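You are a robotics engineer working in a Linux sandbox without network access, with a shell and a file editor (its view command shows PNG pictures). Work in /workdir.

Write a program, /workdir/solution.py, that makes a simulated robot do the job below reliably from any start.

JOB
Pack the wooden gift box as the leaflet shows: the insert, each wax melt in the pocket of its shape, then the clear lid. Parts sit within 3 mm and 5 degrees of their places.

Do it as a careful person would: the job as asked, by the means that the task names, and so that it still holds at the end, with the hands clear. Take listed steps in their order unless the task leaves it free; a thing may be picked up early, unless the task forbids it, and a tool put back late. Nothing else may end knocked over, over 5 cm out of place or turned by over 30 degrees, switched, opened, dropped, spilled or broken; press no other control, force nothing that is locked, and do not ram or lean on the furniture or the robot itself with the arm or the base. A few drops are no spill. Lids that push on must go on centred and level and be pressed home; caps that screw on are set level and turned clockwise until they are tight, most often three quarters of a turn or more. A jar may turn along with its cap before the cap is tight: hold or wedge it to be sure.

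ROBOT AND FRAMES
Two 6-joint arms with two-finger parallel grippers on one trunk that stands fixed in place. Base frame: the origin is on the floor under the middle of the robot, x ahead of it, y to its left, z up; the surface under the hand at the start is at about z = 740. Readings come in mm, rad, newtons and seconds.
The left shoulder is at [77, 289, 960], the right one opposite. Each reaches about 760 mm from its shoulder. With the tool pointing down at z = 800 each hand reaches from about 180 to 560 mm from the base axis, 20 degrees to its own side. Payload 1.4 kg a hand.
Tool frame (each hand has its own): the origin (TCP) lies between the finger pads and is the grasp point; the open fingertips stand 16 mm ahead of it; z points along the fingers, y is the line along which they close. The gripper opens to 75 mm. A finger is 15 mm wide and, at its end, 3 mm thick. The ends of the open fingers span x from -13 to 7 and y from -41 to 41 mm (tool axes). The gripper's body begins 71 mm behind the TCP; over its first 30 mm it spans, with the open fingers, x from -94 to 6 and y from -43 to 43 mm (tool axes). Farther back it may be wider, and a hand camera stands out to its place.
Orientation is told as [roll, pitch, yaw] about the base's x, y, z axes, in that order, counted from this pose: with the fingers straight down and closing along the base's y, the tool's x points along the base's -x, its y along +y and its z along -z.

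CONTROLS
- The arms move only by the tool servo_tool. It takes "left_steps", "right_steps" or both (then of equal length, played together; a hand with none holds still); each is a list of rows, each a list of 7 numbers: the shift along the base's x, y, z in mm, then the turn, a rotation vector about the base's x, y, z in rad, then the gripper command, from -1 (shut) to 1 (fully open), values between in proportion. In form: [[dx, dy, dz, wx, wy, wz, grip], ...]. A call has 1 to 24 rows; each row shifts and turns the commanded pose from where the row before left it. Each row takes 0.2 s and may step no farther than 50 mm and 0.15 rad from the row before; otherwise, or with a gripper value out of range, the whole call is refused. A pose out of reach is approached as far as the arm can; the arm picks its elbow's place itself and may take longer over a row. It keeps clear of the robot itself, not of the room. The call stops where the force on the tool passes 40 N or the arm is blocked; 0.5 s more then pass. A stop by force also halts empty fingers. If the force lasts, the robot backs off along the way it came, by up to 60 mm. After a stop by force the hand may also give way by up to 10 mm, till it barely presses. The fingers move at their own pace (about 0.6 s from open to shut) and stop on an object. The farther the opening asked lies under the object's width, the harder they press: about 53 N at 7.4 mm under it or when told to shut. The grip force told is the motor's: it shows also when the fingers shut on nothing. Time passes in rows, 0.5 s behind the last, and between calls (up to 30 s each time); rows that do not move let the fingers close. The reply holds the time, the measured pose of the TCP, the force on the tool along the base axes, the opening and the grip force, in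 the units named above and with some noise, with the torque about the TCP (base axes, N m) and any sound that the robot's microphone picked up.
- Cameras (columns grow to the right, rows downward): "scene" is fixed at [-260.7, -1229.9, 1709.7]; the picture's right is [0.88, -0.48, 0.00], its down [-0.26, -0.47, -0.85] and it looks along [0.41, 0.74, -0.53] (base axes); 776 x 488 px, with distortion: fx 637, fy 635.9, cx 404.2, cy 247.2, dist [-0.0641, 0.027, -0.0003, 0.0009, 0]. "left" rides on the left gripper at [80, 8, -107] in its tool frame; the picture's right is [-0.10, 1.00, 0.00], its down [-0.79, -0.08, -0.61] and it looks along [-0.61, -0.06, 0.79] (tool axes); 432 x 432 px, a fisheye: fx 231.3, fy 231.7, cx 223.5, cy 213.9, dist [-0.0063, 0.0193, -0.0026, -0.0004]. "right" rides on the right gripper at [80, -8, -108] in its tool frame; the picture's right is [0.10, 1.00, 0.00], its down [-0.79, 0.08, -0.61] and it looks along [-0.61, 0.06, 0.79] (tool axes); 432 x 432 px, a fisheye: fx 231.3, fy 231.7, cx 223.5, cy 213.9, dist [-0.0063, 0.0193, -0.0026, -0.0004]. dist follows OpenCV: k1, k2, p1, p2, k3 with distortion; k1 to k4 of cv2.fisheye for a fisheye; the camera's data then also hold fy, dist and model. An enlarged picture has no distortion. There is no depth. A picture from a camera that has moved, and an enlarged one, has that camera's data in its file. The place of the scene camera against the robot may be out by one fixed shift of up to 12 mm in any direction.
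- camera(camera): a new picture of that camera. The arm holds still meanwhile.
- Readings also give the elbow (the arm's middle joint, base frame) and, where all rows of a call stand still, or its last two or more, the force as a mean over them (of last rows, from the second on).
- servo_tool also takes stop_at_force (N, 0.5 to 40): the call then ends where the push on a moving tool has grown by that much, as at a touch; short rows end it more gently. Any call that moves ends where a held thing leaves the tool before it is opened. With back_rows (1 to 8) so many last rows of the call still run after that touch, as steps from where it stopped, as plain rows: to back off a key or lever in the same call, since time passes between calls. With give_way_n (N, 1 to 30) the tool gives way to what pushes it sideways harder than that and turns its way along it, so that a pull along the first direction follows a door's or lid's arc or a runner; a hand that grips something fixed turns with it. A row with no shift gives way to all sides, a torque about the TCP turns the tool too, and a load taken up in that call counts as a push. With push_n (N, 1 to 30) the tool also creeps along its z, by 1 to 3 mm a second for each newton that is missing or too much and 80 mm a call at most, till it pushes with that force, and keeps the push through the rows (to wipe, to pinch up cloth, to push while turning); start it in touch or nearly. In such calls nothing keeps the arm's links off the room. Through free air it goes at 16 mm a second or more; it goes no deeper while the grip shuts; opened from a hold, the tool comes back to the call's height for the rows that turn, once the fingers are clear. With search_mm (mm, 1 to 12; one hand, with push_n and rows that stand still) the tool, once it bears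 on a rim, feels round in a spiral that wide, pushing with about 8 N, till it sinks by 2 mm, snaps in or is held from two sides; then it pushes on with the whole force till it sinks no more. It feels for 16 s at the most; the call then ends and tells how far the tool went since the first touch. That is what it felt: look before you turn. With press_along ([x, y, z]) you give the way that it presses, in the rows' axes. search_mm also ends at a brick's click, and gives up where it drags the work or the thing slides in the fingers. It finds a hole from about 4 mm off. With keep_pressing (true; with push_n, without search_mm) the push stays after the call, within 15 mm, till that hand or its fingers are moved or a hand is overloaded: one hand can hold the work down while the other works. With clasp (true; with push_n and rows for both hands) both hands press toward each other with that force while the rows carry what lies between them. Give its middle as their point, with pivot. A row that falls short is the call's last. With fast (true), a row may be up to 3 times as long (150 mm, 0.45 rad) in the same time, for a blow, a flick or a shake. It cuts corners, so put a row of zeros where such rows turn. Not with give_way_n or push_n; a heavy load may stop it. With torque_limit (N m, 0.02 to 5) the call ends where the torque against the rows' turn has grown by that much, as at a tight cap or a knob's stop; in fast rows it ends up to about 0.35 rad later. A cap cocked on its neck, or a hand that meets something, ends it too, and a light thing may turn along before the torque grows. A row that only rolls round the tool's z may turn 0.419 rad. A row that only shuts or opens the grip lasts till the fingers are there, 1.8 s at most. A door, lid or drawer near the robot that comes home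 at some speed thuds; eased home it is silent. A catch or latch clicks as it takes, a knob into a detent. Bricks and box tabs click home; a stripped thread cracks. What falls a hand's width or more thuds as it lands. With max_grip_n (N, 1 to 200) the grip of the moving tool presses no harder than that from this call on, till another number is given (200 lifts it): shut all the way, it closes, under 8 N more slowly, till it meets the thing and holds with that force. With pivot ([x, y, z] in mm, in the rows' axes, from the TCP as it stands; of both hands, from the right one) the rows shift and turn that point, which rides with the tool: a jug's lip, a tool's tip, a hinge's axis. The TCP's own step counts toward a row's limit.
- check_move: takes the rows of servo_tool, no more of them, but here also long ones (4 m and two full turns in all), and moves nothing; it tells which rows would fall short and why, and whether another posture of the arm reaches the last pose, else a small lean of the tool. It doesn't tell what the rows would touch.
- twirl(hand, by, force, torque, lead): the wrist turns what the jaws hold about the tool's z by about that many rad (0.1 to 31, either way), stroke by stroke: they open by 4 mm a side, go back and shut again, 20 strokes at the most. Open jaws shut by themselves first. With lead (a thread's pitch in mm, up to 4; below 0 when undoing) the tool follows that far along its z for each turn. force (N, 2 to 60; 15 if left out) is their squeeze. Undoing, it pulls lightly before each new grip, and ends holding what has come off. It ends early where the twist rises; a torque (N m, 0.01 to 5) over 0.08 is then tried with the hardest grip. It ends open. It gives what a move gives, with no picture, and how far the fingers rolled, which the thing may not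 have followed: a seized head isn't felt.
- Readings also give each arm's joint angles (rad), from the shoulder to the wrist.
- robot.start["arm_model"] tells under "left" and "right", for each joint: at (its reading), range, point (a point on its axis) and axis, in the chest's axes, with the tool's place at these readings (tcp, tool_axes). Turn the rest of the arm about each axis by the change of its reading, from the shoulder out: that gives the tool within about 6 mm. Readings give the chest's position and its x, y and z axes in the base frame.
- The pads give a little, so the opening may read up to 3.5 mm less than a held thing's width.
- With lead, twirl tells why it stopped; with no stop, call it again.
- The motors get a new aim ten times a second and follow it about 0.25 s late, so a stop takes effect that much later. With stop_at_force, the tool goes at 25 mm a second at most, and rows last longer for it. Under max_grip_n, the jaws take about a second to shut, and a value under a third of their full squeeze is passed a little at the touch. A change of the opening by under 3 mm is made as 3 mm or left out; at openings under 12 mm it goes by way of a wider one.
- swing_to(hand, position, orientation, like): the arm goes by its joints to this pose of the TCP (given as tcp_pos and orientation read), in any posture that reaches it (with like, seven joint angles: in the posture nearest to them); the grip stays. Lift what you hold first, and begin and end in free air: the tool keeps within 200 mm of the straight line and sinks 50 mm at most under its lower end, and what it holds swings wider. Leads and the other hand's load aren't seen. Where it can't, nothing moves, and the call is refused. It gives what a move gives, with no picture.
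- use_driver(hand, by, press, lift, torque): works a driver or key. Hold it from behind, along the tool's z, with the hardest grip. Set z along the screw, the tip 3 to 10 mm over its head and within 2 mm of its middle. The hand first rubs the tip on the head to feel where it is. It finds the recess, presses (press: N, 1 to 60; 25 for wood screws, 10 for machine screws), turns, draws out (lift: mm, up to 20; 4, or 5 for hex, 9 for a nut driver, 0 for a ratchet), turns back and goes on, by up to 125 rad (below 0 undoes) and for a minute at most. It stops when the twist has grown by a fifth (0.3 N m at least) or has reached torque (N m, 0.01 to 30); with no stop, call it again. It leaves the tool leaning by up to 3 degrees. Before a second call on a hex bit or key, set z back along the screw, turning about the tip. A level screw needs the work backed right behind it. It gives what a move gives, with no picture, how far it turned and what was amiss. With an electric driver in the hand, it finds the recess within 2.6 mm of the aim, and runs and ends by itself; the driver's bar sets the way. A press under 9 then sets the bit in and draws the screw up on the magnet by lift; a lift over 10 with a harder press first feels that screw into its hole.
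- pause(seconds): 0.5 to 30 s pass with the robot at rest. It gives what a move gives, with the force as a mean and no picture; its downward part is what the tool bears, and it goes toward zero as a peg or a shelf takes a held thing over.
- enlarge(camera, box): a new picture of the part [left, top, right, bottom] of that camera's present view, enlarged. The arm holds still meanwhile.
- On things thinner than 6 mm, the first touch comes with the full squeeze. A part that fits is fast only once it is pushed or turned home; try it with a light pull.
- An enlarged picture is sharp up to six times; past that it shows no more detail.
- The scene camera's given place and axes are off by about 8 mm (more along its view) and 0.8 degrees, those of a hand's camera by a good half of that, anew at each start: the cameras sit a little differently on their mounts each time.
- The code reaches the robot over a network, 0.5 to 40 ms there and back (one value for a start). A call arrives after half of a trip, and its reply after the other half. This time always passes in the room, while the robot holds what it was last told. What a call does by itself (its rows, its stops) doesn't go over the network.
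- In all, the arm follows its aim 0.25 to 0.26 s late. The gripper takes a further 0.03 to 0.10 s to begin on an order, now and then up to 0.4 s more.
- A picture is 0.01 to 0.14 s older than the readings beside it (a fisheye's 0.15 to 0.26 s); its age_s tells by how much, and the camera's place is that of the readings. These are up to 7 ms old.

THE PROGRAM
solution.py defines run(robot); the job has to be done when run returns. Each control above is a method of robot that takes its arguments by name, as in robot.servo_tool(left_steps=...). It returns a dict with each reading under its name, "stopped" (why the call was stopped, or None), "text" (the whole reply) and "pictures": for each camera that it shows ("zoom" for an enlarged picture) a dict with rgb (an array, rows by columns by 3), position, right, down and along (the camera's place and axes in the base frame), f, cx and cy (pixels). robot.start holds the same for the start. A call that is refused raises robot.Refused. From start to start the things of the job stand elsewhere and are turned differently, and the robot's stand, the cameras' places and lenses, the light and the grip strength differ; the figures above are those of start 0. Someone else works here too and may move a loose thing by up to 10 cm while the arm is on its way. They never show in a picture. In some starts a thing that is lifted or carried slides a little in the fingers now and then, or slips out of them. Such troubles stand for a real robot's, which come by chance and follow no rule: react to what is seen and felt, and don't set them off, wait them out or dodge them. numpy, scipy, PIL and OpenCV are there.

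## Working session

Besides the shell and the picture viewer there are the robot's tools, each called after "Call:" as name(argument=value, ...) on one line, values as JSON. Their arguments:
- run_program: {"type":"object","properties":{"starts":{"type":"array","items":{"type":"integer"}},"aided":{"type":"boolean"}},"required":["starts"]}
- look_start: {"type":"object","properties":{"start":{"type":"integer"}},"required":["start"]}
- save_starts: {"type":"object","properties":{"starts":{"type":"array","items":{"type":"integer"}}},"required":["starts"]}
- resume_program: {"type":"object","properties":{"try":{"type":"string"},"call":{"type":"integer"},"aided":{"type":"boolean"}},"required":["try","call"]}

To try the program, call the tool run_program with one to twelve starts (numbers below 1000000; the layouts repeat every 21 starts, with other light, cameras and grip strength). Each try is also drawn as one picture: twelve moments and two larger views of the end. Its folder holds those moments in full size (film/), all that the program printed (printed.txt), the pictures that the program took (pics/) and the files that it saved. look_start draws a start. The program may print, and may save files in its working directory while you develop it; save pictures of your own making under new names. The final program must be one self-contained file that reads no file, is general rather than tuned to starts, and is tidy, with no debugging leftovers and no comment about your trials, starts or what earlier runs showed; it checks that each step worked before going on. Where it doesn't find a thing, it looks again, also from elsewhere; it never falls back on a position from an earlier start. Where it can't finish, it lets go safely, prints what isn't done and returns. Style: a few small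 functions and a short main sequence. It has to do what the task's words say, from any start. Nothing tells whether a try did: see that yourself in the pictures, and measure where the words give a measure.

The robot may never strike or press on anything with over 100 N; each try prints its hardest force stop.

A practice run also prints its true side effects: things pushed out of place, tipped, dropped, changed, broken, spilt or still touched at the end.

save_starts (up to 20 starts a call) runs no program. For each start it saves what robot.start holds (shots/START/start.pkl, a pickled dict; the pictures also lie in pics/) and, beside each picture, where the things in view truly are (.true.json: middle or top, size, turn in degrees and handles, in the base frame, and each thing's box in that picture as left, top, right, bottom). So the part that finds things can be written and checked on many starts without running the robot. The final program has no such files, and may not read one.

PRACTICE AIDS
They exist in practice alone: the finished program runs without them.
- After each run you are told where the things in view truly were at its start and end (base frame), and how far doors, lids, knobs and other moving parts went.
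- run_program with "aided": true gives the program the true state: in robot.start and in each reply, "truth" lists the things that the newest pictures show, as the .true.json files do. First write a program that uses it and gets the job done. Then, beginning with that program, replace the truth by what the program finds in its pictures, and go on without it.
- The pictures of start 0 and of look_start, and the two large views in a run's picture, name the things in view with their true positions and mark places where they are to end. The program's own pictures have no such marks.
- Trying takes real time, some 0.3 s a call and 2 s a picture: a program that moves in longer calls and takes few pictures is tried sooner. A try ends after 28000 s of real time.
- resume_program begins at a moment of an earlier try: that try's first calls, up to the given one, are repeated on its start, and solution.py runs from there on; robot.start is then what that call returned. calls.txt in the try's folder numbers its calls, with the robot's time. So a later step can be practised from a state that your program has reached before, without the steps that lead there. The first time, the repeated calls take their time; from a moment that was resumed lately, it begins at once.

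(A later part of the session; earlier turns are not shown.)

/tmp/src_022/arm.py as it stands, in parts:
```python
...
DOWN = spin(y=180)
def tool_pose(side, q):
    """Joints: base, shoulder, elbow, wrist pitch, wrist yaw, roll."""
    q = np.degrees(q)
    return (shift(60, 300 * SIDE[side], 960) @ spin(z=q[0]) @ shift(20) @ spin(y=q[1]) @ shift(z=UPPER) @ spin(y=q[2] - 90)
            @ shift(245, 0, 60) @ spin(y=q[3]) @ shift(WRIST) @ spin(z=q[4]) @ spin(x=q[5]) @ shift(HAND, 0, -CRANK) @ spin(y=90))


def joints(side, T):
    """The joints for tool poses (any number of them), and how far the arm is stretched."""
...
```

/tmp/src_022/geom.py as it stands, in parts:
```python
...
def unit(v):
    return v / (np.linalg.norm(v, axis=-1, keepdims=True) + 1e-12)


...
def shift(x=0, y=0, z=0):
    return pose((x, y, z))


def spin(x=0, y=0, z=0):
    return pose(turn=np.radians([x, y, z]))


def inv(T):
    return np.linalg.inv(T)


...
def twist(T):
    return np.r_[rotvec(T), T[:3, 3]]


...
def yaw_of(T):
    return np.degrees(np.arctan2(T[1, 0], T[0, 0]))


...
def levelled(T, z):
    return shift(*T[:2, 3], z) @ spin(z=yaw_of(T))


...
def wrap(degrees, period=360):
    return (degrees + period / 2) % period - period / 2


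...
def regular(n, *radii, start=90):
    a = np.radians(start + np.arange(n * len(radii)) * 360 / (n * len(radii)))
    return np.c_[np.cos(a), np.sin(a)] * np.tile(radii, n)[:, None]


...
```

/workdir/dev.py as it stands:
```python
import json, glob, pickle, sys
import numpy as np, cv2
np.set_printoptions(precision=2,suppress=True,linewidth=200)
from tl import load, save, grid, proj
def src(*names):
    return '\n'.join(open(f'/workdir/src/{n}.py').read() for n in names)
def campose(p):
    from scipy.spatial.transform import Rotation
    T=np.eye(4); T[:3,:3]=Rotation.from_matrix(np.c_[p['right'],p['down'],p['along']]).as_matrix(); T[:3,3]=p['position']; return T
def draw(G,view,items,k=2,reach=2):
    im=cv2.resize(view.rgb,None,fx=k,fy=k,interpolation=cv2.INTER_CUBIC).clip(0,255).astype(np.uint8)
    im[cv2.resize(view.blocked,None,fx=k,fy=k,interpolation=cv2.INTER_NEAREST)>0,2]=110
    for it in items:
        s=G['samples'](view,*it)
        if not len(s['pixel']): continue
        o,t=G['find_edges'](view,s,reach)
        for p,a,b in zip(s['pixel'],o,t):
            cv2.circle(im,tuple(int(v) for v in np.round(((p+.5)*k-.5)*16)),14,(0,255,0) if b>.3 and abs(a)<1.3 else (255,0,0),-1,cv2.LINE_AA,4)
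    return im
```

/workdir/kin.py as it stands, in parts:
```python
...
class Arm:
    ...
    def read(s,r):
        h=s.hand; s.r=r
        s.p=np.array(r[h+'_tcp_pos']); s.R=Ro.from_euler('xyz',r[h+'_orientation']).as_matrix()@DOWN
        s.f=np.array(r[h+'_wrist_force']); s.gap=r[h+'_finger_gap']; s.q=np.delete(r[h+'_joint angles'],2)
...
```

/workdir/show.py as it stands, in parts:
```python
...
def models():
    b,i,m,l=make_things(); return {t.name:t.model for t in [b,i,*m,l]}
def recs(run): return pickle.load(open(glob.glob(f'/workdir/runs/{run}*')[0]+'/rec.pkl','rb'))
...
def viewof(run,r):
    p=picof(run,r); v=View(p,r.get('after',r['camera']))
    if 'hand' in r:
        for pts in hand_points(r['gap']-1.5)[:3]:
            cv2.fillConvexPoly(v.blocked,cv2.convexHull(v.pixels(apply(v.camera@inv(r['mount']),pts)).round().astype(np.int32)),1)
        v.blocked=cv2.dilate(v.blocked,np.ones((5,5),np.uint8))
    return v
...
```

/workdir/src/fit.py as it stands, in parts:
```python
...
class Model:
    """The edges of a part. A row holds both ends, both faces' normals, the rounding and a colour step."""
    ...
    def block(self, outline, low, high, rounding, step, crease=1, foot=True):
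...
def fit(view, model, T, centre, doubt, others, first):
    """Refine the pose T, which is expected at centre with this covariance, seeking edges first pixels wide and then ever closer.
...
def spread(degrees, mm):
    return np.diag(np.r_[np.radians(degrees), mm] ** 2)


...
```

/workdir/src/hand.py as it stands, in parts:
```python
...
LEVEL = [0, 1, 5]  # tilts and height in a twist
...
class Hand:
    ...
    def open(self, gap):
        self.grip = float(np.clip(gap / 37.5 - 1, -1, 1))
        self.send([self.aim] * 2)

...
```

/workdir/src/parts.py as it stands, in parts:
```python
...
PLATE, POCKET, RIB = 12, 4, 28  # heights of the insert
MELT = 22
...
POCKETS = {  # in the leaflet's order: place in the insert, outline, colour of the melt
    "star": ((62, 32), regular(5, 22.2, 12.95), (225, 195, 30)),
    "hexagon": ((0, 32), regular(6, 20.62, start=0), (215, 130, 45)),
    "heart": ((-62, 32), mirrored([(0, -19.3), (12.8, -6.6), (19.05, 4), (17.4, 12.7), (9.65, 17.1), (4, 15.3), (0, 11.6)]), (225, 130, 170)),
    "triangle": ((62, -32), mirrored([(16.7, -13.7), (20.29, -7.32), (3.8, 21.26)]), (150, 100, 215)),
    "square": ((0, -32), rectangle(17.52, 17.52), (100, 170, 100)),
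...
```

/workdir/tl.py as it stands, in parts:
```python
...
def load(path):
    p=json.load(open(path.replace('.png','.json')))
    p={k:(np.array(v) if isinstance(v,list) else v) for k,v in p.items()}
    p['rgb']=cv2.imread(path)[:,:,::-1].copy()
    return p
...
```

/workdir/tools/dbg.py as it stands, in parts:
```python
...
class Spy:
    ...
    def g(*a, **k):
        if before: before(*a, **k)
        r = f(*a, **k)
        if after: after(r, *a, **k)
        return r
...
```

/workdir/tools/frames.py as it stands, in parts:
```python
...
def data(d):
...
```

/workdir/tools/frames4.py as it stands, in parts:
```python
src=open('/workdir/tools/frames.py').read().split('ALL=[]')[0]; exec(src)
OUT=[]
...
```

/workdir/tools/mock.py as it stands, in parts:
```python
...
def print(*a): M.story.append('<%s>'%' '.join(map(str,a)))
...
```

```bash
cd /workdir && awk '/PICK #27 /,/PICK #75 /' runs/027_start8/log.txt | cut -c1-150 | sed 's/tilt/t/g; s/yaw/y/g' | tail -42; cat multi.py; python3 multi.py 027_start8:105 027_start8:106 027_start8:84 027_start8:103
```

```text
  settle x2 [0.8 0.5 0.2] 0.4deg F [ 5.7 -1.4  3. ]
  #41 insert ok 0.77(7) f230 [ 619.5 -225.6  740.1] y -2.3 t 0.1 true [615.0, -216.0] z740.0 y -3.0 t 0
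  shut gap 29.6 46.8
  #44 insert ok 0.71(7) f230 [ 613.  -224.8  752.5] y -1.9 t 2.0 true [608.0, -216.0] z748.0 y -3.0 t 2
 plan right width 30 lean 36 head 88>-2 
PUT_IN #44 t68 right insert 
  #51 insert FAIL 0.70(7) f230 [621.6 -40.1 797.7] y -91.3 t 0.6 true [613.0, -30.0] z794.0 y -92.0 t 1
  #52 insert ok 0.70(9) f230 [621.6 -40.5 798.8] y -91.7 t 1.2 true [613.0, -30.0] z794.0 y -92.0 t 1
  #52 box FAIL 0.34(4) f230 [623.5 -38.  740.3] y -91.2 t 0.1 true [636.0, 4.0] z740.0 y -87.0 t 0
  #53 box FAIL 0.53(9) f230 [623.5 -38.  740.3] y -91.2 t 0.1 true [636.0, 4.0] z740.0 y -87.0 t 0
  #54 box ok 0.78(9) f230 [642.6  -6.9 740.2] y -86.7 t 0.0 true [636.0, 4.0] z740.0 y -87.0 t 0
  misfit 50.3 47.5 51.3 [ 32.8 -24.7  49.4] [ 0.5 -0.8 -5. ]
  settle x3 [-16.7 -11.3 -15. ] 3.5deg F [ 2.5  1.7 11.8]
  #58 insert ok 0.72(7) f230 [624.9 -18.9 755.5] y -86.7 t 2.6 true [621.0, -8.0] z755.0 y -88.0 t 2
  #58 box ok 0.69(7) f230 [638.4  -7.5 739.9] y -86.5 t 0.1 true [636.0, 5.0] z740.0 y -87.0 t 0
  misfit 17.6 5.8 14.3 [  9.8 -13.5  10.1] [-1.8 -1.4 -0.5]
    swoop [  0  10   0 -72  10  -6] -10.0 did [  0   0 -18 -40  22 -14] off 16.5
    swoop [  0  39 -39   0 -12   9] -10.0 did [  0   0  37 -35  -6   3] off 4.8
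    swoop [  0  10 -16   0  -6   5] -10.0 did [  0 -11  -9   0  -8  16] off 2.1
    swoop [  0  21  -7   0   0 -10] -10.0 did [ 0 14 -4  7  0 -1] off 1.3
    swoop [  0  13 -16   0   0  -9] -10.0 did [  0  -1  -5  12   0 -14] off 2.2
    swoop [  0  24 -31   0   0   5] -10.0 did [ 1  4  0 -5  0  1] off 3.9
    swoop [  0  16 -22   0   0   2] -10.0 did [  0 -10  22 -16   0   0] off 2.8
    swoop [  0  13 -17   0   0   2] -10.0 did [  0 -10  14 -12  -2   0] off 2.1
  #67 insert ok 0.70(7) f230 [638.2  -7.5 759.6] y -86.3 t 0.5 true [631.0, 2.0] z756.0 y -86.0 t 1
  #67 box ok 0.71(7) f230 [643.6  -6.2 740.1] y -86.9 t 0.0 true [637.0, 4.0] z740.0 y -88.0 t 0
  misfit 7.0 12.0 13.6 [ 1.1 -5.7 12.8] [-0.6 -0.1  0.6]
    swoop [  0  11   0 -33 -11   6] -10.0 did [  0   0   0 -35 -12  12] off 6.7
  #69 insert ok 0.72(7) f230 [645.5  -4.8 763.2] y -87.2 t 1.4 true [639.0, 5.0] z760.0 y -87.0 t 1
  #69 box ok 0.88(7) f230 [643.7  -6.2 740. ] y -87.0 t 0.0 true [637.0, 4.0] z740.0 y -88.0 t 0
  misfit 2.9 14.7 20.0 [-1.5  1.9 17.4] [ 1.1  0.9 -0.2]
    swoop [0 0 0 0 0 0] 21.0 did [  2  22  14 -22  -7   0] off 0.6
  #71 insert ok 0.73(7) f230 [643.2  -6.1 747.1] y -86.9 t 0.0 true [637.0, 3.0] z746.0 y -87.0 t 0
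  #71 box ok 0.91(2) f230 [641.4  -5.5 740.2] y -86.7 t 0.1 true [636.0, 3.0] z740.0 y -87.0 t 0
  misfit 1.3 -0.8 0.0 [ 0.8  0.7 -0.4] [-0.3  0.1 -0.1]
LEAVE #71 t121 right insert
  #73 insert FAIL 0.47(7) f230 [641.4  -5.5 746.2] y -86.7 t 0.1 true [637.0, 1.0] z746.0 y -87.0 t 0
  #74 insert ok 0.76(9) f230 [640.7 -10.5 744.4] y -87.5 t 0.8 true [637.0, 1.0] z746.0 y -87.0 t 0
  #74 box ok 0.92(2) f230 [641.5  -8.7 739.8] y -86.5 t 0.0 true [636.0, 2.0] z740.0 y -87.0 t 0
  misfit 3.8 -2.8 0.1 [ 1.7 -1.  -1.3] [-0.4 -0.7 -1. ]
 plan right width 38 lean 45 head 66>20 
PICK #75 t126 right star  
"""multi.py RUN:n RUN:n ... : recorded fits from several runs, enlarged twice"""
import sys; sys.path.insert(0,'/workdir')
from show import *
M=models(); ims=[]; k=1 if len(sys.argv)>5 else 2
for a in sys.argv[1:]:
    run,n=a.split(':'); R=recs(run); r0=[r for r in R if r['n']==int(n)]; rs=[r for r in r0 if 'pose' in r]
    if not rs: ims.append(cv2.resize(picof(run,r0[0])['rgb'],None,fx=k,fy=k)); continue
    v=viewof(run,rs[-1]); fix=lambda r,T: v.camera@inv(r['after'])@T
    ims.append(draw(globals(),v,[(M[r['name']],fix(r,r['pose']),[(M[o],T) for o,T in r['others']]) for r in rs],k=k))
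save('f',grid(ims,min(len(ims),4//k)))
```

View /workdir/v/f.png

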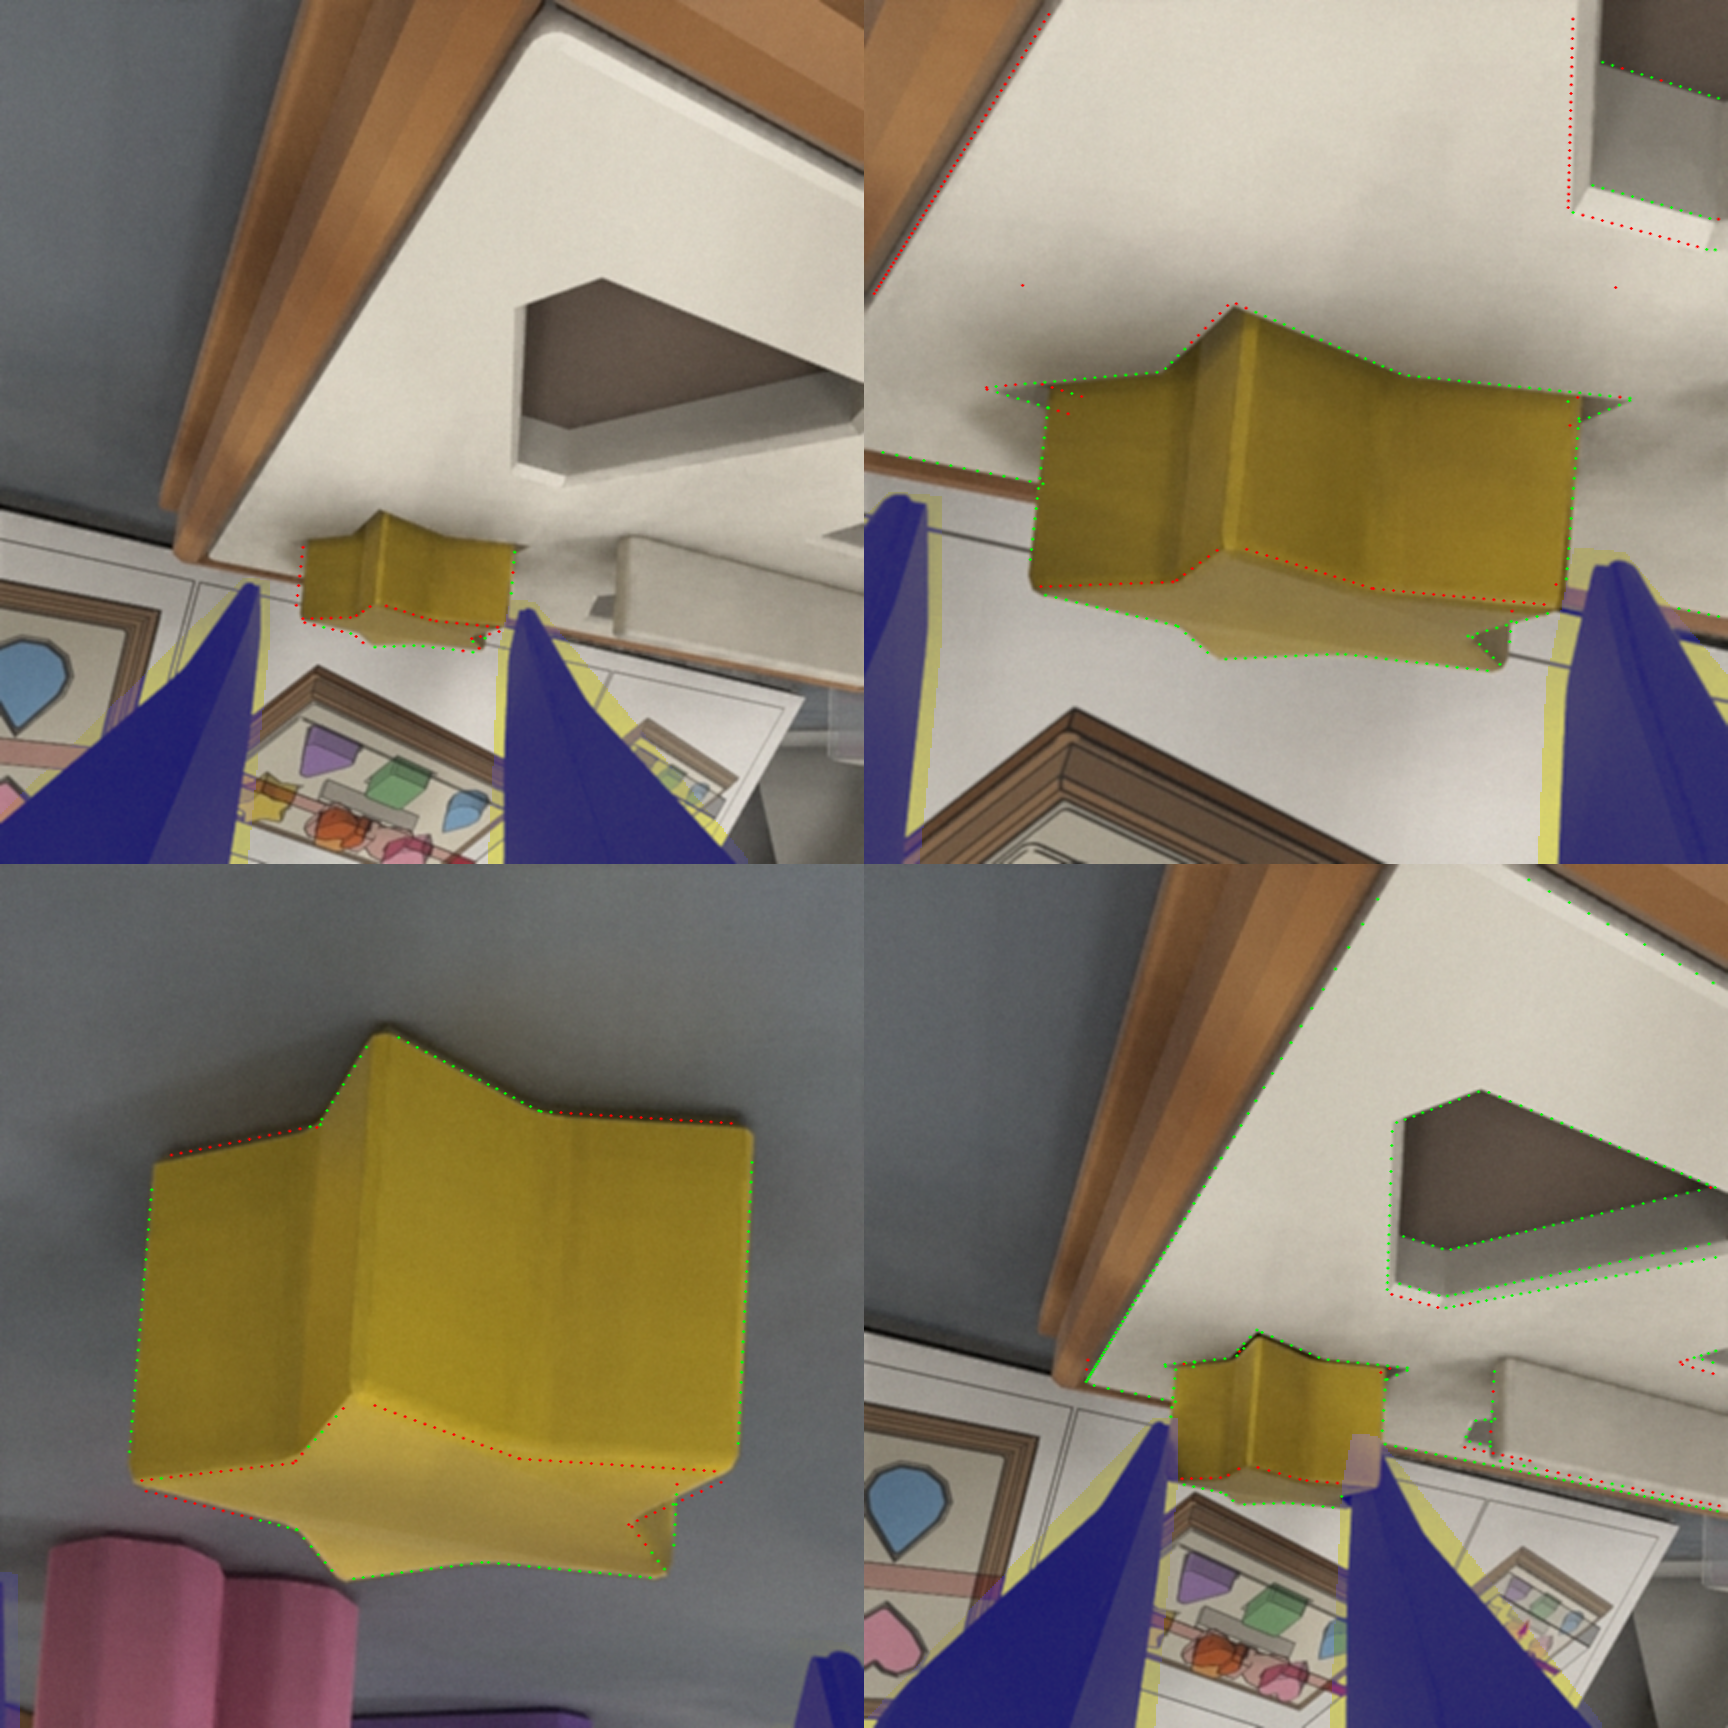

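```bash
cd /workdir && cat > tools/bias.py <<'EOF'
"""depth bias of seated melts (after LEAVE and in INSPECT)"""
import sys,glob,pickle,numpy as np,re
exec(''.join(open(f'/workdir/src/{n}.py').read() for n in 'geom fit parts things spot arm hand'.split()))
np.set_printoptions(precision=1,suppress=True,linewidth=200)
B={}
for d in sorted(glob.glob(f'/workdir/runs/{sys.argv[1]}*')):
    try: R=pickle.load(open(d+'/rec.pkl','rb'))
    except Exception: continue
    R=[r for r in R if 'pose' in r]
    for i,r in enumerate(R[:-1]):
        if r['name'] in POCKETS and r['ok'] and not r['held'] and r['pose'][2,3]>746:
            if R[i+1]['name']=='insert' and R[i+1]['ok'] and R[i+1]['n']==r['n']:
                I=R[i+1]; ins=inv(I['after'])@I['pose']; kind='leave'
            else:
                o=dict(r['others'])
                if 'insert' not in o: continue
                ins=inv(r['camera'])@o['insert']; kind='inspect'
            m=inv(r['after'])@r['pose']; g=ins@shift(*POCKETS[r['name']][0],POCKET)
            e=(m-g)[:3,3]; s=unit(g[:3,3]); 
            if np.linalg.norm(e)<6: B.setdefault((r['name'],kind),[]).append((e@s,np.linalg.norm(e-(e@s)*s),max(r['found'])))
for k in sorted(B): a=np.array(B[k]); print(k,'mean %.1f sd %.1f across %.1f found %.2f'%(a[:,0].mean(),a[:,0].std(),a[:,1].mean(),a[:,2].mean()),a[:,0])
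EOF
python3 tools/bias.py 027; cat tools/shape.py | head -50
```

```text
('drop', 'inspect') mean 0.2 sd 0.3 across 0.6 found 0.90 [ 0.6 -0.1  0.5  0.1  0. ]
('drop', 'leave') mean 0.5 sd 0.5 across 0.5 found 0.86 [0.3 0.1 1.4 0.2 0.4]
('heart', 'inspect') mean 0.2 sd 0.2 across 0.5 found 0.85 [ 0.  -0.   0.3  0.1  0.4]
('heart', 'leave') mean 0.4 sd 0.6 across 0.3 found 0.83 [ 1.5  0.1  0.3  0.4 -0.1]
('hexagon', 'inspect') mean -0.0 sd 0.1 across 0.5 found 0.78 [ 0.1 -0.1 -0.2 -0.1  0.2]
('hexagon', 'leave') mean 0.2 sd 0.1 across 0.3 found 0.88 [0.4 0.3 0.3 0.  0.2]
('square', 'inspect') mean 0.5 sd 0.1 across 0.5 found 0.92 [0.6 0.4 0.7 0.5 0.4]
('square', 'leave') mean 0.2 sd 0.1 across 0.6 found 0.89 [0.4 0.  0.3 0.  0.3]
('star', 'inspect') mean 0.3 sd 0.0 across 0.6 found 0.73 [0.2 0.2 0.3 0.3 0.3]
('star', 'leave') mean 2.0 sd 1.5 across 0.5 found 0.79 [ 2.6 -0.1  0.3  2.1  3.4  3.7  4.   0.3]
('triangle', 'inspect') mean 0.5 sd 0.3 across 0.5 found 0.85 [0.7 0.  0.7 0.8 0.3]
('triangle', 'leave') mean 0.0 sd 0.5 across 0.7 found 0.91 [ 0.4  0.3  0.2 -1.   0.2]
"""shape.py NAME : refine a melt's outline from recorded pictures"""
import sys; sys.path.insert(0,'/workdir')
from show import *
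name=sys.argv[1]; rng=np.random.default_rng(0)
V=[]
for d in sorted(glob.glob('/workdir/runs/02[25]_*')):
    run=d.split('/')[-1]; R=[r for r in recs(run) if r['name']==name and r.get('ok') and r['pic']['f']>750 and r['pose'][2,3]<742 or r['name']==name and r.get('ok') and r['pic']['f']>750 and r['held'] and r['pose'][2,3]>760]
    for i in rng.permutation(len(R))[:8]:
        r=R[i]; V.append([viewof(run,r),r['pose'],r['pose'],r['held']])
o=melt_outline(name); sym=name in('heart','drop','triangle')
if sym: half=o[o[:,0]>-1e-6]; free=[(i,k) for i in range(len(half)) for k in (0,1) if abs(half[i,k])>1e-6 or k]; x0=[half[i,k] for i,k in free]
elif name=='star': x0=list(np.linalg.norm(o[:2],axis=1))
elif name=='hexagon': x0=[np.linalg.norm(o[0])]
else: x0=[14,16.5]
def outline(x):
    if sym:
        h=np.zeros_like(half)
        for (i,k),v in zip(free,x): h[i,k]=v
        return mirrored([tuple(p) for p in h])
    if name=='star': return regular(5,*x[:2])
    if name=='hexagon': return regular(6,x[0],start=0)
    return mirrored([(x[0],-x[1]),(x[1],-x[0]),(x[1],x[0]),(x[0],x[1])])
def build(x):
    m=Model(); c=np.array(POCKETS[name][2],float); m.block(outline(x),0,MELT,x[-1],c-c.mean(),.4); return m
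x=np.array(x0+[.9]); xs=x.copy()
for it,reach in enumerate([12,12,8,8,6,6,4,4,3,3]):
    m=build(x); ms=[build(x+d) for d in np.eye(len(x))*.01]; H=np.eye(len(x))*2.; g=2.*(xs-x); F=[]
    for v in V:
        view,T,T0,held=v; D=spread([3,3,10],[8,8,8]); 
        f,T,_=fit(view,m,T,T0,D,(),max(reach,4)); F.append(f); v[1]=T
        s=samples(view,m,T); off,trust=find_edges(view,s,reach); eye=apply(inv(T),view.camera[:3,3])
        def px(m,T): return (view.pixels(apply(T,m.outline_at(s['index'],s['share'],eye)[0]))*s['normal']).sum(1)
        p=px(m,T); A=np.array([(px(k,T)-p)/.01 for k in ms]).T; B=np.array([(px(m,T@pose(d[3:],d[:3]))-p)/1e-4 for d in np.eye(6)*1e-4]).T
        w=s['weight']*trust/(1+(2*off/reach)**2)**2/9
        BB=inv(B.T*w@B+inv(D)); AB=A.T*w@B
        H+=A.T*w@A-AB@BB@AB.T; g+=A.T*w@off-AB@BB@(B.T*w@off-inv(D)@twist(inv(T0)@T))
    x=x+np.linalg.solve(H,g)
    if it in(0,9): print(name,len(V),'found',np.percentile(F,[10,50,90]))
print(' was',xs,'\n now',x,'\n size',np.ptp(outline(x),axis=0))
if sym: print(' pocket-1',half.round(2).tolist(),'\n melt',outline(x)[:len(half)].round(2).tolist())
```

```bash
cd /workdir && cat show.py | head -30; cat > tools/star.py <<'EOF'
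import sys; sys.path.insert(0,'/workdir')
from show import *
M=models(); V=[]
for d in sorted(glob.glob('/workdir/runs/02[57]_*')):
    run=d.split('/')[-1]; R=[r for r in recs(run) if 'pose' in r]
    for i,r in enumerate(R[:-1]):
        if r['name']=='star' and r['ok']:
            g=None
            if not r['held'] and r['pose'][2,3]>746 and R[i+1]['name']=='insert' and R[i+1]['ok'] and R[i+1]['n']==r['n']:
                I=R[i+1]; g=r['after']@inv(I['after'])@I['pose']@shift(62,32,POCKET)
            if g is not None or i%4==0: V.append((viewof(run,r),r,g))
print(len(V))
def cut(R,r,c):
    o=regular(5,R,r); out=[]
    for k in range(0,10,2): out+=[o[k]+c*unit(o[k-1]-o[k]),o[k]+c*unit(o[k+1]-o[k]),o[k+1]]
    return np.array(out)
for name,o,rd in [('now',regular(5,21,12.15),1.1),('r1.5',regular(5,21,12.15),1.5),('r1.5b',regular(5,21.2,12.15),1.6),('thin',regular(5,20.6,12.2),1.1),('cut',cut(21,12.15,1.7),1.1),('cut2',cut(21,12.1,2),1.1)]:
    m=Model(); c=np.array(POCKETS['star'][2],float); m.block(o,0,MELT,rd,c-c.mean(),.4); F=[];B=[]
    for v,r,g in V:
        f,T,_=fit(v,m,r['pose'],r['pose'],spread([2]*3,[5]*3),[(M[n],U) for n,U in r['others']],7); F.append(f)
        if g is not None: B.append((T-g)[:3,3]@unit((g-v.camera)[:3,3]))
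    print(name,np.percentile(F,[10,50,90]).round(2).tolist(),np.round(B,1))
EOF
python3 tools/star.py
```

```text
"""show.py RUN n1 n2 ... : draw the recorded fits of these calls"""
import sys; sys.path.insert(0,'/workdir')
from dev import *
exec(src('geom','fit','parts','things','arm','hand'))
def models():
    b,i,m,l=make_things(); return {t.name:t.model for t in [b,i,*m,l]}
def recs(run): return pickle.load(open(glob.glob(f'/workdir/runs/{run}*')[0]+'/rec.pkl','rb'))
def zooms(run): return sorted(glob.glob(glob.glob(f'/workdir/runs/{run}*')[0]+'/pics/*_zoom.png'),key=lambda f:int(f.split('/')[-1].split('_')[0]))
def picof(run,r):
    if 'pic' not in r: return load(zooms(run)[r['z']])
    return dict(r['pic'],rgb=cv2.imdecode(np.frombuffer(r['pic']['png'],np.uint8),1))
def viewof(run,r):
    p=picof(run,r); v=View(p,r.get('after',r['camera']))
    if 'hand' in r:
        for pts in hand_points(r['gap']-1.5)[:3]:
            cv2.fillConvexPoly(v.blocked,cv2.convexHull(v.pixels(apply(v.camera@inv(r['mount']),pts)).round().astype(np.int32)),1)
        v.blocked=cv2.dilate(v.blocked,np.ones((5,5),np.uint8))
    return v
if __name__=='__main__':
    run=sys.argv[1]; R=recs(run); M=models(); ims=[]; args=sys.argv[2:]; k=1
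    if args[0]=='big': k=2; args=args[1:]
    for n in map(int,args):
        r0=[r for r in R if r['n']==n]; rs=[r for r in r0 if 'pose' in r]
        if not rs: ims.append(cv2.resize(picof(run,r0[0])['rgb'],None,fx=k,fy=k)); continue
        v=viewof(run,rs[-1]); fix=lambda r,T: v.camera@inv(r['after'])@T
        ims.append(draw(globals(),v,[(M[r['name']],fix(r,r['pose']),[(M[o],T) for o,T in r['others']]) for r in rs],k=k))
    save('f',grid(ims,min(len(ims),4//k)))
53
now [0.75, 0.84, 0.9] [2.9 2.4 1.9 2.7 2.5 3.2 3.1 2.1 3.5 3.7 4.2 2.4]
r1.5 [0.72, 0.81, 0.89] [0.5 0.7 0.2 0.5 0.6 1.  1.  0.1 1.3 1.5 1.8 0.4]
r1.5b [0.74, 0.82, 0.88] [1.1 1.1 0.7 1.  1.2 1.5 1.4 0.6 1.8 2.1 2.4 0.9]
thin [0.7, 0.81, 0.88] [ 0.4  0.6 -0.   0.4  0.4  0.9  1.  -0.1  1.1  1.3  1.9  0.2]
cut [0.68, 0.79, 0.86] [-0.2  0.5 -0.2  0.4  0.4  0.4  0.8 -0.4  0.9  1.   1.2 -0.2]
cut2 [0.66, 0.76, 0.83] [-2.  -0.8 -1.4 -0.9 -0.9 -1.  -0.5 -1.7 -0.5 -0.4  0.7 -1.7]
```

```bash
cd /workdir && ls runs/027_start10/film | head -20; awk '/PICK #547/,/PUT_IN #576/' runs/027_start10/log.txt | grep -v "^  #\|settle" | cut -c1-150; python3 - <<'EOF'
import pickle,numpy as np
exec(''.join(open(f'/workdir/src/{n}.py').read() for n in 'geom fit parts things spot arm hand'.split()))
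np.set_printoptions(precision=2,suppress=True,linewidth=200)
R=pickle.load(open('/workdir/runs/027_start10/rec.pkl','rb'))
for r in R:
    if r['n'] in (581,587,614) and 'motors' in r: print(r['n'],r['name'],r['motors'],r['offsets'],r['hand'][:3,3])
P=shift(290,390,940)@spin(z=-15)@DOWN
print(joints('left',P))
EOF
```

```text
00_0s.png
01_36s.png
02_92s.png
03_135s.png
04_222s.png
05_314s.png
06_489s.png
07_676s.png
08_837s.png
09_980s.png
10_1213s.png
11_1380s.png
PICK #547 t941 left lid  
  shut gap 17.6 35.2
 plan left width 18 lean 29 head 5>-88 
PUT_IN #576 t982 left lid 
581 lid [-0.55  1.01  0.85  1.08 -0.44  0.94] [-0.   -0.   -0.01 -0.1   0.01 -0.02] [503.29 -16.73 854.67]
581 insert [-0.55  1.01  0.85  1.08 -0.44  0.94] [-0.   -0.   -0.01 -0.1   0.01 -0.02] [503.29 -16.73 854.67]
587 lid [-0.53  1.34  0.25  1.35 -0.46  1.  ] [-0.    0.   -0.01 -0.1  -0.   -0.  ] [533.15 -23.51 839.62]
587 insert [-0.53  1.34  0.25  1.35 -0.46  1.  ] [-0.    0.   -0.01 -0.1  -0.   -0.  ] [533.15 -23.51 839.62]
614 lid [-0.4   0.21  2.21  0.32  0.18 -0.36] [-0.    0.   -0.01 -0.1  -0.   -0.  ] [399.47 172.47 843.23]
(array([ 0.28,  0.06,  1.93,  1.16, -0.  ,  0.54]), np.float64(343.5462861633468))
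```

```bash
cd /workdir && cp -r src /tmp/src_027 && cat > tools/frames5.py <<'EOF'
src=open('/workdir/tools/frames.py').read().split('ALL=[]')[0]; exec(src)
DD=[]
for d in sorted(glob.glob('/workdir/runs/02[0257]_*')):
    try: D=data(d)
    except Exception as e: continue
    DD+=[(d[-10:],s,r) for s,r in D.items() if len(r)>=14]
def jac(moved):
    T=inv(moved(np.zeros(6))); return np.array([twist(T@moved(d)) for d in np.eye(6)*1e-4]).T/1e-4
def replay(ref,P0,m0,mix,noise,verbose=False):
    E=[]
    for name,side,rows in DD:
        q0=joints('left',shift(ref[0],300,ref[1])@DOWN)[0] if ref else None
        st=(lambda o:shift(*(tool_pose(side,q0)-tool_pose(side,q0+o))[:3,3])) if ref else (lambda o:np.eye(4))
        o=np.array(m0)/1000; P=np.diag(P0)**2/1e6; e=[]; last=None
        for q,rel,Tt,big in rows:
            if last is not None and np.abs(q-last).max()>0.2: P=(1-mix)*P+mix*np.diag(P0)**2/1e6
            last=q
            f=lambda d:st(o+d)@tool_pose(side,q+o+d)@rel
            seen=f(0); J=jac(f)[LEVEL]; P=P+np.eye(6)*noise**2
            S=J@P@J.T+np.diag([0.006,0.006,1])**2+np.diag([.003,.003,.5] if big else [.015,.015,1.5])**2
            r=twist(inv(levelled(seen,Tt[2,3]))@seen)[LEVEL]; K=P@J.T@inv(S); o=o-K@r; P=P-K@S@K.T
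            T=f(0); e.append(np.r_[(T-Tt)[:2,3],wrap(yaw_of(T)-yaw_of(Tt)),np.degrees(np.linalg.norm(r[:2]))*big,r[2]])
        e=np.array(e); E.append(np.sqrt((e**2).mean(0)))
        if verbose: print(name,side[0],E[-1],np.abs(e).max(0),o*1000)
    E=np.array(E); print(ref,P0,m0,mix,noise,'rms',np.round(E.mean(0),2).tolist(),'worst',E.max(0))
replay(None,[10,15,20,40,30,45],[0]*6,.1,.003)
for ref in [(450,820),(450,780),(450,860),(400,820),(500,820)]: replay(ref,[9,8,8,45,25,35],[0,10,3,0,0,0],.05,.002)
replay((450,820),[9,12,12,45,25,35],[0,10,3,0,0,0],.05,.002)
replay((450,820),[9,8,8,45,25,35],[0,10,3,0,0,0],.1,.003)
replay((450,820),[9,8,8,45,25,35],[0,10,3,0,0,0],.02,.001)
replay((450,820),[9,10,10,45,25,35],[0,10,3,0,0,0],.02,.002,True)
EOF
python3 tools/frames5.py
```

```text
None [10, 15, 20, 40, 30, 45] [0, 0, 0, 0, 0, 0] 0.1 0.003 rms [8.56, 3.5, 0.95, 0.51, 1.83] worst [29.8  9.4  2.1  1.2  4.3]
(450, 820) [9, 8, 8, 45, 25, 35] [0, 10, 3, 0, 0, 0] 0.05 0.002 rms [3.06, 2.54, 1.06, 0.56, 1.83] worst [8.6 4.6 2.3 1.3 3.7]
(450, 780) [9, 8, 8, 45, 25, 35] [0, 10, 3, 0, 0, 0] 0.05 0.002 rms [3.09, 2.55, 1.05, 0.55, 1.83] worst [9.3 4.7 2.3 1.3 3.7]
(450, 860) [9, 8, 8, 45, 25, 35] [0, 10, 3, 0, 0, 0] 0.05 0.002 rms [3.05, 2.54, 1.06, 0.55, 1.82] worst [7.8 4.6 2.3 1.3 3.7]
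(400, 820) [9, 8, 8, 45, 25, 35] [0, 10, 3, 0, 0, 0] 0.05 0.002 rms [3.12, 2.52, 1.05, 0.55, 1.86] worst [8.3 4.5 2.2 1.3 3.7]
(500, 820) [9, 8, 8, 45, 25, 35] [0, 10, 3, 0, 0, 0] 0.05 0.002 rms [2.92, 2.37, 1.04, 0.56, 1.82] worst [8.9 4.7 2.3 1.3 3.9]
(450, 820) [9, 12, 12, 45, 25, 35] [0, 10, 3, 0, 0, 0] 0.05 0.002 rms [3.09, 2.59, 1.05, 0.55, 1.83] worst [8.7 4.6 2.3 1.3 3.7]
(450, 820) [9, 8, 8, 45, 25, 35] [0, 10, 3, 0, 0, 0] 0.1 0.003 rms [3.11, 2.55, 1.12, 0.56, 1.83] worst [8.6 4.5 2.2 1.3 3.7]
(450, 820) [9, 8, 8, 45, 25, 35] [0, 10, 3, 0, 0, 0] 0.02 0.001 rms [3.01, 2.56, 1.03, 0.55, 1.84] worst [8.5 4.8 2.4 1.3 3.7]
020_start3 l [8.6 3.5 1.7 0.9 3.7] [13.5  5.5  2.6  4.4 18.1] [-0.7 21.8  7.7 66.8 32.5 20. ]
020_start3 r [1.5 3.2 0.9 0.4 1.3] [5.  6.8 1.8 2.6 6.2] [  0.6   8.1   8.  -44.2 -19.7   8.7]
022_start1 l [2.2 3.  1.3 0.4 1.8] [7.1 4.6 2.2 1.  4.9] [  1.1  16.7  -3.    8.8  -7.5 -25.5]
022_start1 r [2.3 2.3 2.4 0.3 1. ] [9.2 5.2 3.7 1.6 4.4] [ -1.2   3.6   3.6 -22.4 -13.5  26.4]
022_start5 l [2.1 4.2 0.9 0.5 2.4] [ 5.1  5.7  1.4  1.9 10.5] [ -0.1   4.6   1.9 -23.3 -29.7  22.5]
022_start7 l [2.7 2.4 1.1 0.7 2.7] [ 8.1  8.3  2.2  3.3 13.2] [  1.2   4.5  -1.  -45.7  20.3 -27.7]
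022_start7 r [2.5 1.4 0.4 0.3 1.3] [4.6 5.2 1.2 1.1 5.2] [ -2.7  -3.5  10.5 -11.2   7.6 -17.6]
022_start9 l [1.9 2.5 1.3 0.6 1.6] [6.9 5.3 2.6 2.5 7. ] [  1.1   9.7  -5.1 -31.4   1.  -18.2]
022_start9 r [1.5 1.6 1.1 0.6 1.2] [3.2 4.8 2.8 2.2 2.8] [ -1.1  10.3  -1.8 -24.4  16.5  36.1]
25_start18 l [4.6 2.6 1.7 0.4 1.3] [19.3 11.5  4.6  1.9  4.7] [ -1.  -16.    7.4   9.3  15.  -56.2]
025_start2 l [3.1 3.5 0.9 0.4 1.4] [15.5  7.2  2.7  1.6  5.2] [-1.3 13.4  2.  32.2 -1.5 30.1]
025_start5 r [0.9 0.7 0.7 0.3 1.2] [2.4 1.4 1.8 1.4 4.5] [-1.  -5.8 -6.3  8.4 -1.8  4.7]
025_start6 l [3.5 3.1 1.1 0.4 1.9] [14.9  8.9  3.1  1.5  5.5] [ -1.2   9.5  -5.4  49.5  19.9 -38.9]
025_start6 r [2.3 1.  0.3 0.6 1.9] [4.3 2.1 0.7 2.9 8.4] [ -0.2  14.4  -0.4 -42.2 -20.6  -4.6]
025_start9 l [2.2 3.3 1.2 0.5 1.7] [6.6 8.3 2.6 2.5 7. ] [  2.   19.   -4.2 -38.3  -1.2 -48.7]
025_start9 r [1.8 1.6 0.8 0.5 1. ] [3.5 2.7 2.7 2.5 2.3] [  0.   15.7  -4.9 -26.4   9.1  32.2]
27_start10 l [2.  1.5 1.2 1.3 3.4] [ 5.1  3.   1.8  7.1 18. ] [  -0.7    5.1  -12.1 -117.5    1.    -0.8]
27_start10 r [2.3 3.8 0.8 0.5 1.8] [6.6 6.  2.2 3.1 5.4] [-3.  32.2 -9.1 49.1  5.1 36.9]
27_start11 l [5.1 2.3 1.  0.5 1.5] [8.8 6.4 2.3 3.5 9.3] [ 0.5 -7.8 18.4 43.1 40.  -7.8]
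027_start4 l [7.  4.4 2.  0.6 1.4] [23.1 10.5  4.4  1.4  3.2] [ -0.4   2.7  -5.1  12.   22.4 -59.8]
027_start4 r [1.4 2.9 0.8 0.5 1.3] [2.7 4.7 2.2 1.9 4.6] [ -1.3  16.7  -8.7  40.7   3.6 -43.8]
027_start5 l [2.5 4.7 0.9 0.5 2.5] [ 5.4  9.7  1.6  2.1 12.3] [  1.4 -10.6  -1.   -1.8 -25.3  16.4]
027_start6 l [3.3 2.9 1.  0.4 1.7] [15.4  9.4  3.1  1.5  5.5] [  2.2  -3.3  -2.8  46.7  15.6 -40.4]
027_start6 r [2.3 1.4 0.2 0.7 2.2] [3.7 2.5 0.6 2.9 8.6] [ -0.3  10.3   0.  -43.  -16.9  -9.8]
027_start8 l [4.  2.8 0.7 1.  3.1] [13.   6.8  1.2  3.6  9.3] [ 0.6 17.6  9.8 56.2  4.7 23. ]
027_start8 r [5.8 1.3 0.6 0.5 1.6] [14.   2.9  2.1  3.   4.7] [  4.6   1.1  10.3 -19.5 -34.  -49.9]
(450, 820) [9, 10, 10, 45, 25, 35] [0, 10, 3, 0, 0, 0] 0.02 0.002 rms [3.05, 2.6, 1.03, 0.55, 1.83] worst [8.6 4.7 2.4 1.3 3.7]
```

```bash
cd /workdir && cat tools/mock.py; cat tools/ed.py; cat build.sh
```

```text
"""mock.py [starts] : the program's logic and planning on an ideal robot with ideal sight"""
import sys,json,glob,pickle,re,traceback
exec(''.join(open(f'/workdir/src/{n}.py').read() for n in 'geom fit parts things spot arm hand plan steps main'.split()))
KEY={'box':'gift box','insert':'insert','lid':'ribboned lid'}
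class Mock:
    Refused=KeyError
    def __init__(s,n,rng):
        s.start=pickle.load(open(f'/workdir/shots/{n}/start.pkl','rb')); s.n=0; s.story=[]; s.rng=rng
        T=[t for f in glob.glob(f'/workdir/shots/{n}/pics/*.true.json') for t in (lambda d:d if isinstance(d,list) else d['things'])(json.load(open(f)))]
        b,i,m,l=make_things(); s.things={t.name:t for t in [b,i,*m,l]}
        for name,t in s.things.items():
            e=[e for e in T if KEY.get(name,name+' wax') in e['name']]
            if not e: raise LookupError(name)
            t.pose=shift(*(np.array(e[0]['centre'][:2])+rng.uniform(-8,8,2)*(t is b)),TABLE)@spin(z=e[0]['yaw']+(0 if t.large else rng.uniform(0,360))); t.lost=False
        class H: pass
        s.h={}
        for side in SIDE:
            h=Hand(s,side); k=H(); k.aim=h.aim; k.q=h.motors.copy(); k.gap=75; k.play=0; k.side=side; k.pose=h.aim; s.h[side]=k
    def reply(s):
        r=dict(stopped=None,text=''); s.n+=1
        for side,h in s.h.items():
            q,g=h.q,SIDE[side]; r[side+'_joint angles']=[-g*q[0],q[1],0,q[2],q[3],g*q[4]+np.pi/2,-g*q[5]]; r[side+'_finger_gap']=h.gap
        return r
    def servo_tool(s,max_grip_n=None,**k):
        (name,rows),=k.items(); h=s.h[name[:-6]]; ins,box=s.things['insert'],s.things['box']
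        for r in rows:
            assert np.linalg.norm(r[:3])<=50 and np.linalg.norm(r[3:6])<=.15 and np.isfinite(r).all()
            A=pose(h.aim[:3,3]+r[:3],r[3:6])@pose(turn=rotvec(h.aim)); h.aim=A; q,st=joints(h.side,A)
            if st>516 or (q<LIMITS[0]-.1).any() or (q>LIMITS[1]+.1).any(): s.warn('limit%s'%np.nonzero(np.r_[(q<LIMITS[0]-.13)|(q>LIMITS[1]+.13),st>516])[0])
            q0=h.q; h.q=np.clip(h.q,q-SAG-FRICTION,q-SAG+FRICTION); h.play=np.clip(h.play+h.q-q0,-BACKLASH,BACKLASH); h.pose=tool_pose(h.side,h.q-h.play)
            c=apply(h.pose,[80,0,-107])
            if c[0]<172 and c[2]<866: s.warn('trunk')
            held=[t for t in s.things.values() if t.holder is h]
            pts=apply(h.pose,np.concatenate(hand_points(h.gap)[2:]))
            if pts[:,2].min()<TABLE+3: s.warn('table')
            for t in s.things.values():
                if t not in held and min(d.min() for d in t.distances(pts))<0: s.warn('hit '+t.name)
        gap=(rows[-1][6]+1)*37.5; held=[t for t in s.things.values() if t.holder is h]
        if gap==0 and not held:
            h.gap=0
            for t in s.things.values():
                for g,w in t.grips:
                    if np.linalg.norm((t.pose@g-h.pose)[:3,3])<5.5 and angle(inv(t.pose@g)@h.pose)<5: h.gap=w; t.pass_to(h)
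        elif gap:
            h.gap=gap
            for t in held:
                t.pass_to(None)
                if t.misfit()[0]<9:
                    t.pose=t.goal()
                    box.pass_to(ins) if t is ins else t.pass_to(ins)
                else: t.pose=levelled(t.pose,TABLE)
        return s.reply()
    def warn(s,w):
        if '{%s}'%w not in s.story[-3:]: s.story.append('{%s}'%w)
def lookat(hand,*a,**k):
    v=View(dict(rgb=np.full((391,690,3),99,np.uint8),f=230,cx=345,cy=299),hand.pose@hand.mount); return v
Hand.wide=Hand.zoom=lookat; Hand.find_fingers=lambda h:True
def likely_poses(view,thing):
    t=M.things[thing.name]
    if np.linalg.norm(t.pose[:2,3]-view.camera[:2,3])<420 and view.shows(view.pixels(t.corners())).all(): yield t.pose
def fallen_poses(view,thing): return [thing.pose]
def measure(job,hand,view,thing,off,need=0,poses=None):
    thing.pose=hand.pose@inv(M.h[hand.side].pose)@M.things[thing.name].pose; thing.lost=False; return True
Job.measure=measure
def hook(name,f):
    g=getattr(Job,name)
    def h(*a,**k): f(*a,**k); return g(*a,**k)
    setattr(Job,name,h)
hook('pick',lambda j,h,p,g,w:M.story.append('%s%s%d'%(p.name[:3],h.side[0].upper(),round(180-tilt_of(p.pose@g)))))
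hook('put_down',lambda *a:M.story.append('v')); hook('survey',lambda *a:M.story.append('S'))
def sh(j,tip,leans,gap,by): M.story.append('shove%d'%by); i=M.things['insert']; M.after=i.pose@shift(y=by)
hook('shove',sh); _rise=Hand.rise
def rise(h,by,step=6):
    if by==45 and getattr(M,'after',None) is not None: M.things['insert'].pose=M.after; M.after=None
    _rise(h,by,step)
Hand.rise=rise
_print=print
def print(*a): M.story.append('<%s>'%' '.join(map(str,a)))
if __name__=='__main__':
    seed=int(sys.argv[1])
    for n in map(int,sys.argv[2:] or range(20)):
        try: M=Mock(n,np.random.default_rng(seed*100+n))
        except LookupError as e: _print(n,'no truth for',e); continue
        try: run(M)
        except Exception: M.story.append(traceback.format_exc())
        _print(n,M.n,' '.join(M.story).replace('S S','SS').replace('S S','SS')[:700],flush=True)
def sub(f,a,b):
    s=open(f).read(); assert a in s,(f,a); open(f,'w').write(s.replace(a,b))
def between(f,a,b,new):
    s=open(f).read(); i=s.index(a); j=s.index(b,i) if b else len(s); open(f,'w').write(s[:i]+new+s[j:])
#!/bin/sh
# usage: build.sh main-file [nodbg]
cd /workdir; cat src/geom.py src/fit.py src/parts.py src/things.py src/spot.py src/arm.py src/hand.py src/plan.py src/steps.py ${1:-src/main.py} > solution.py
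[ -z "$2" ] && cat tools/dbg.py >> solution.py
python3 -m py_compile solution.py
```

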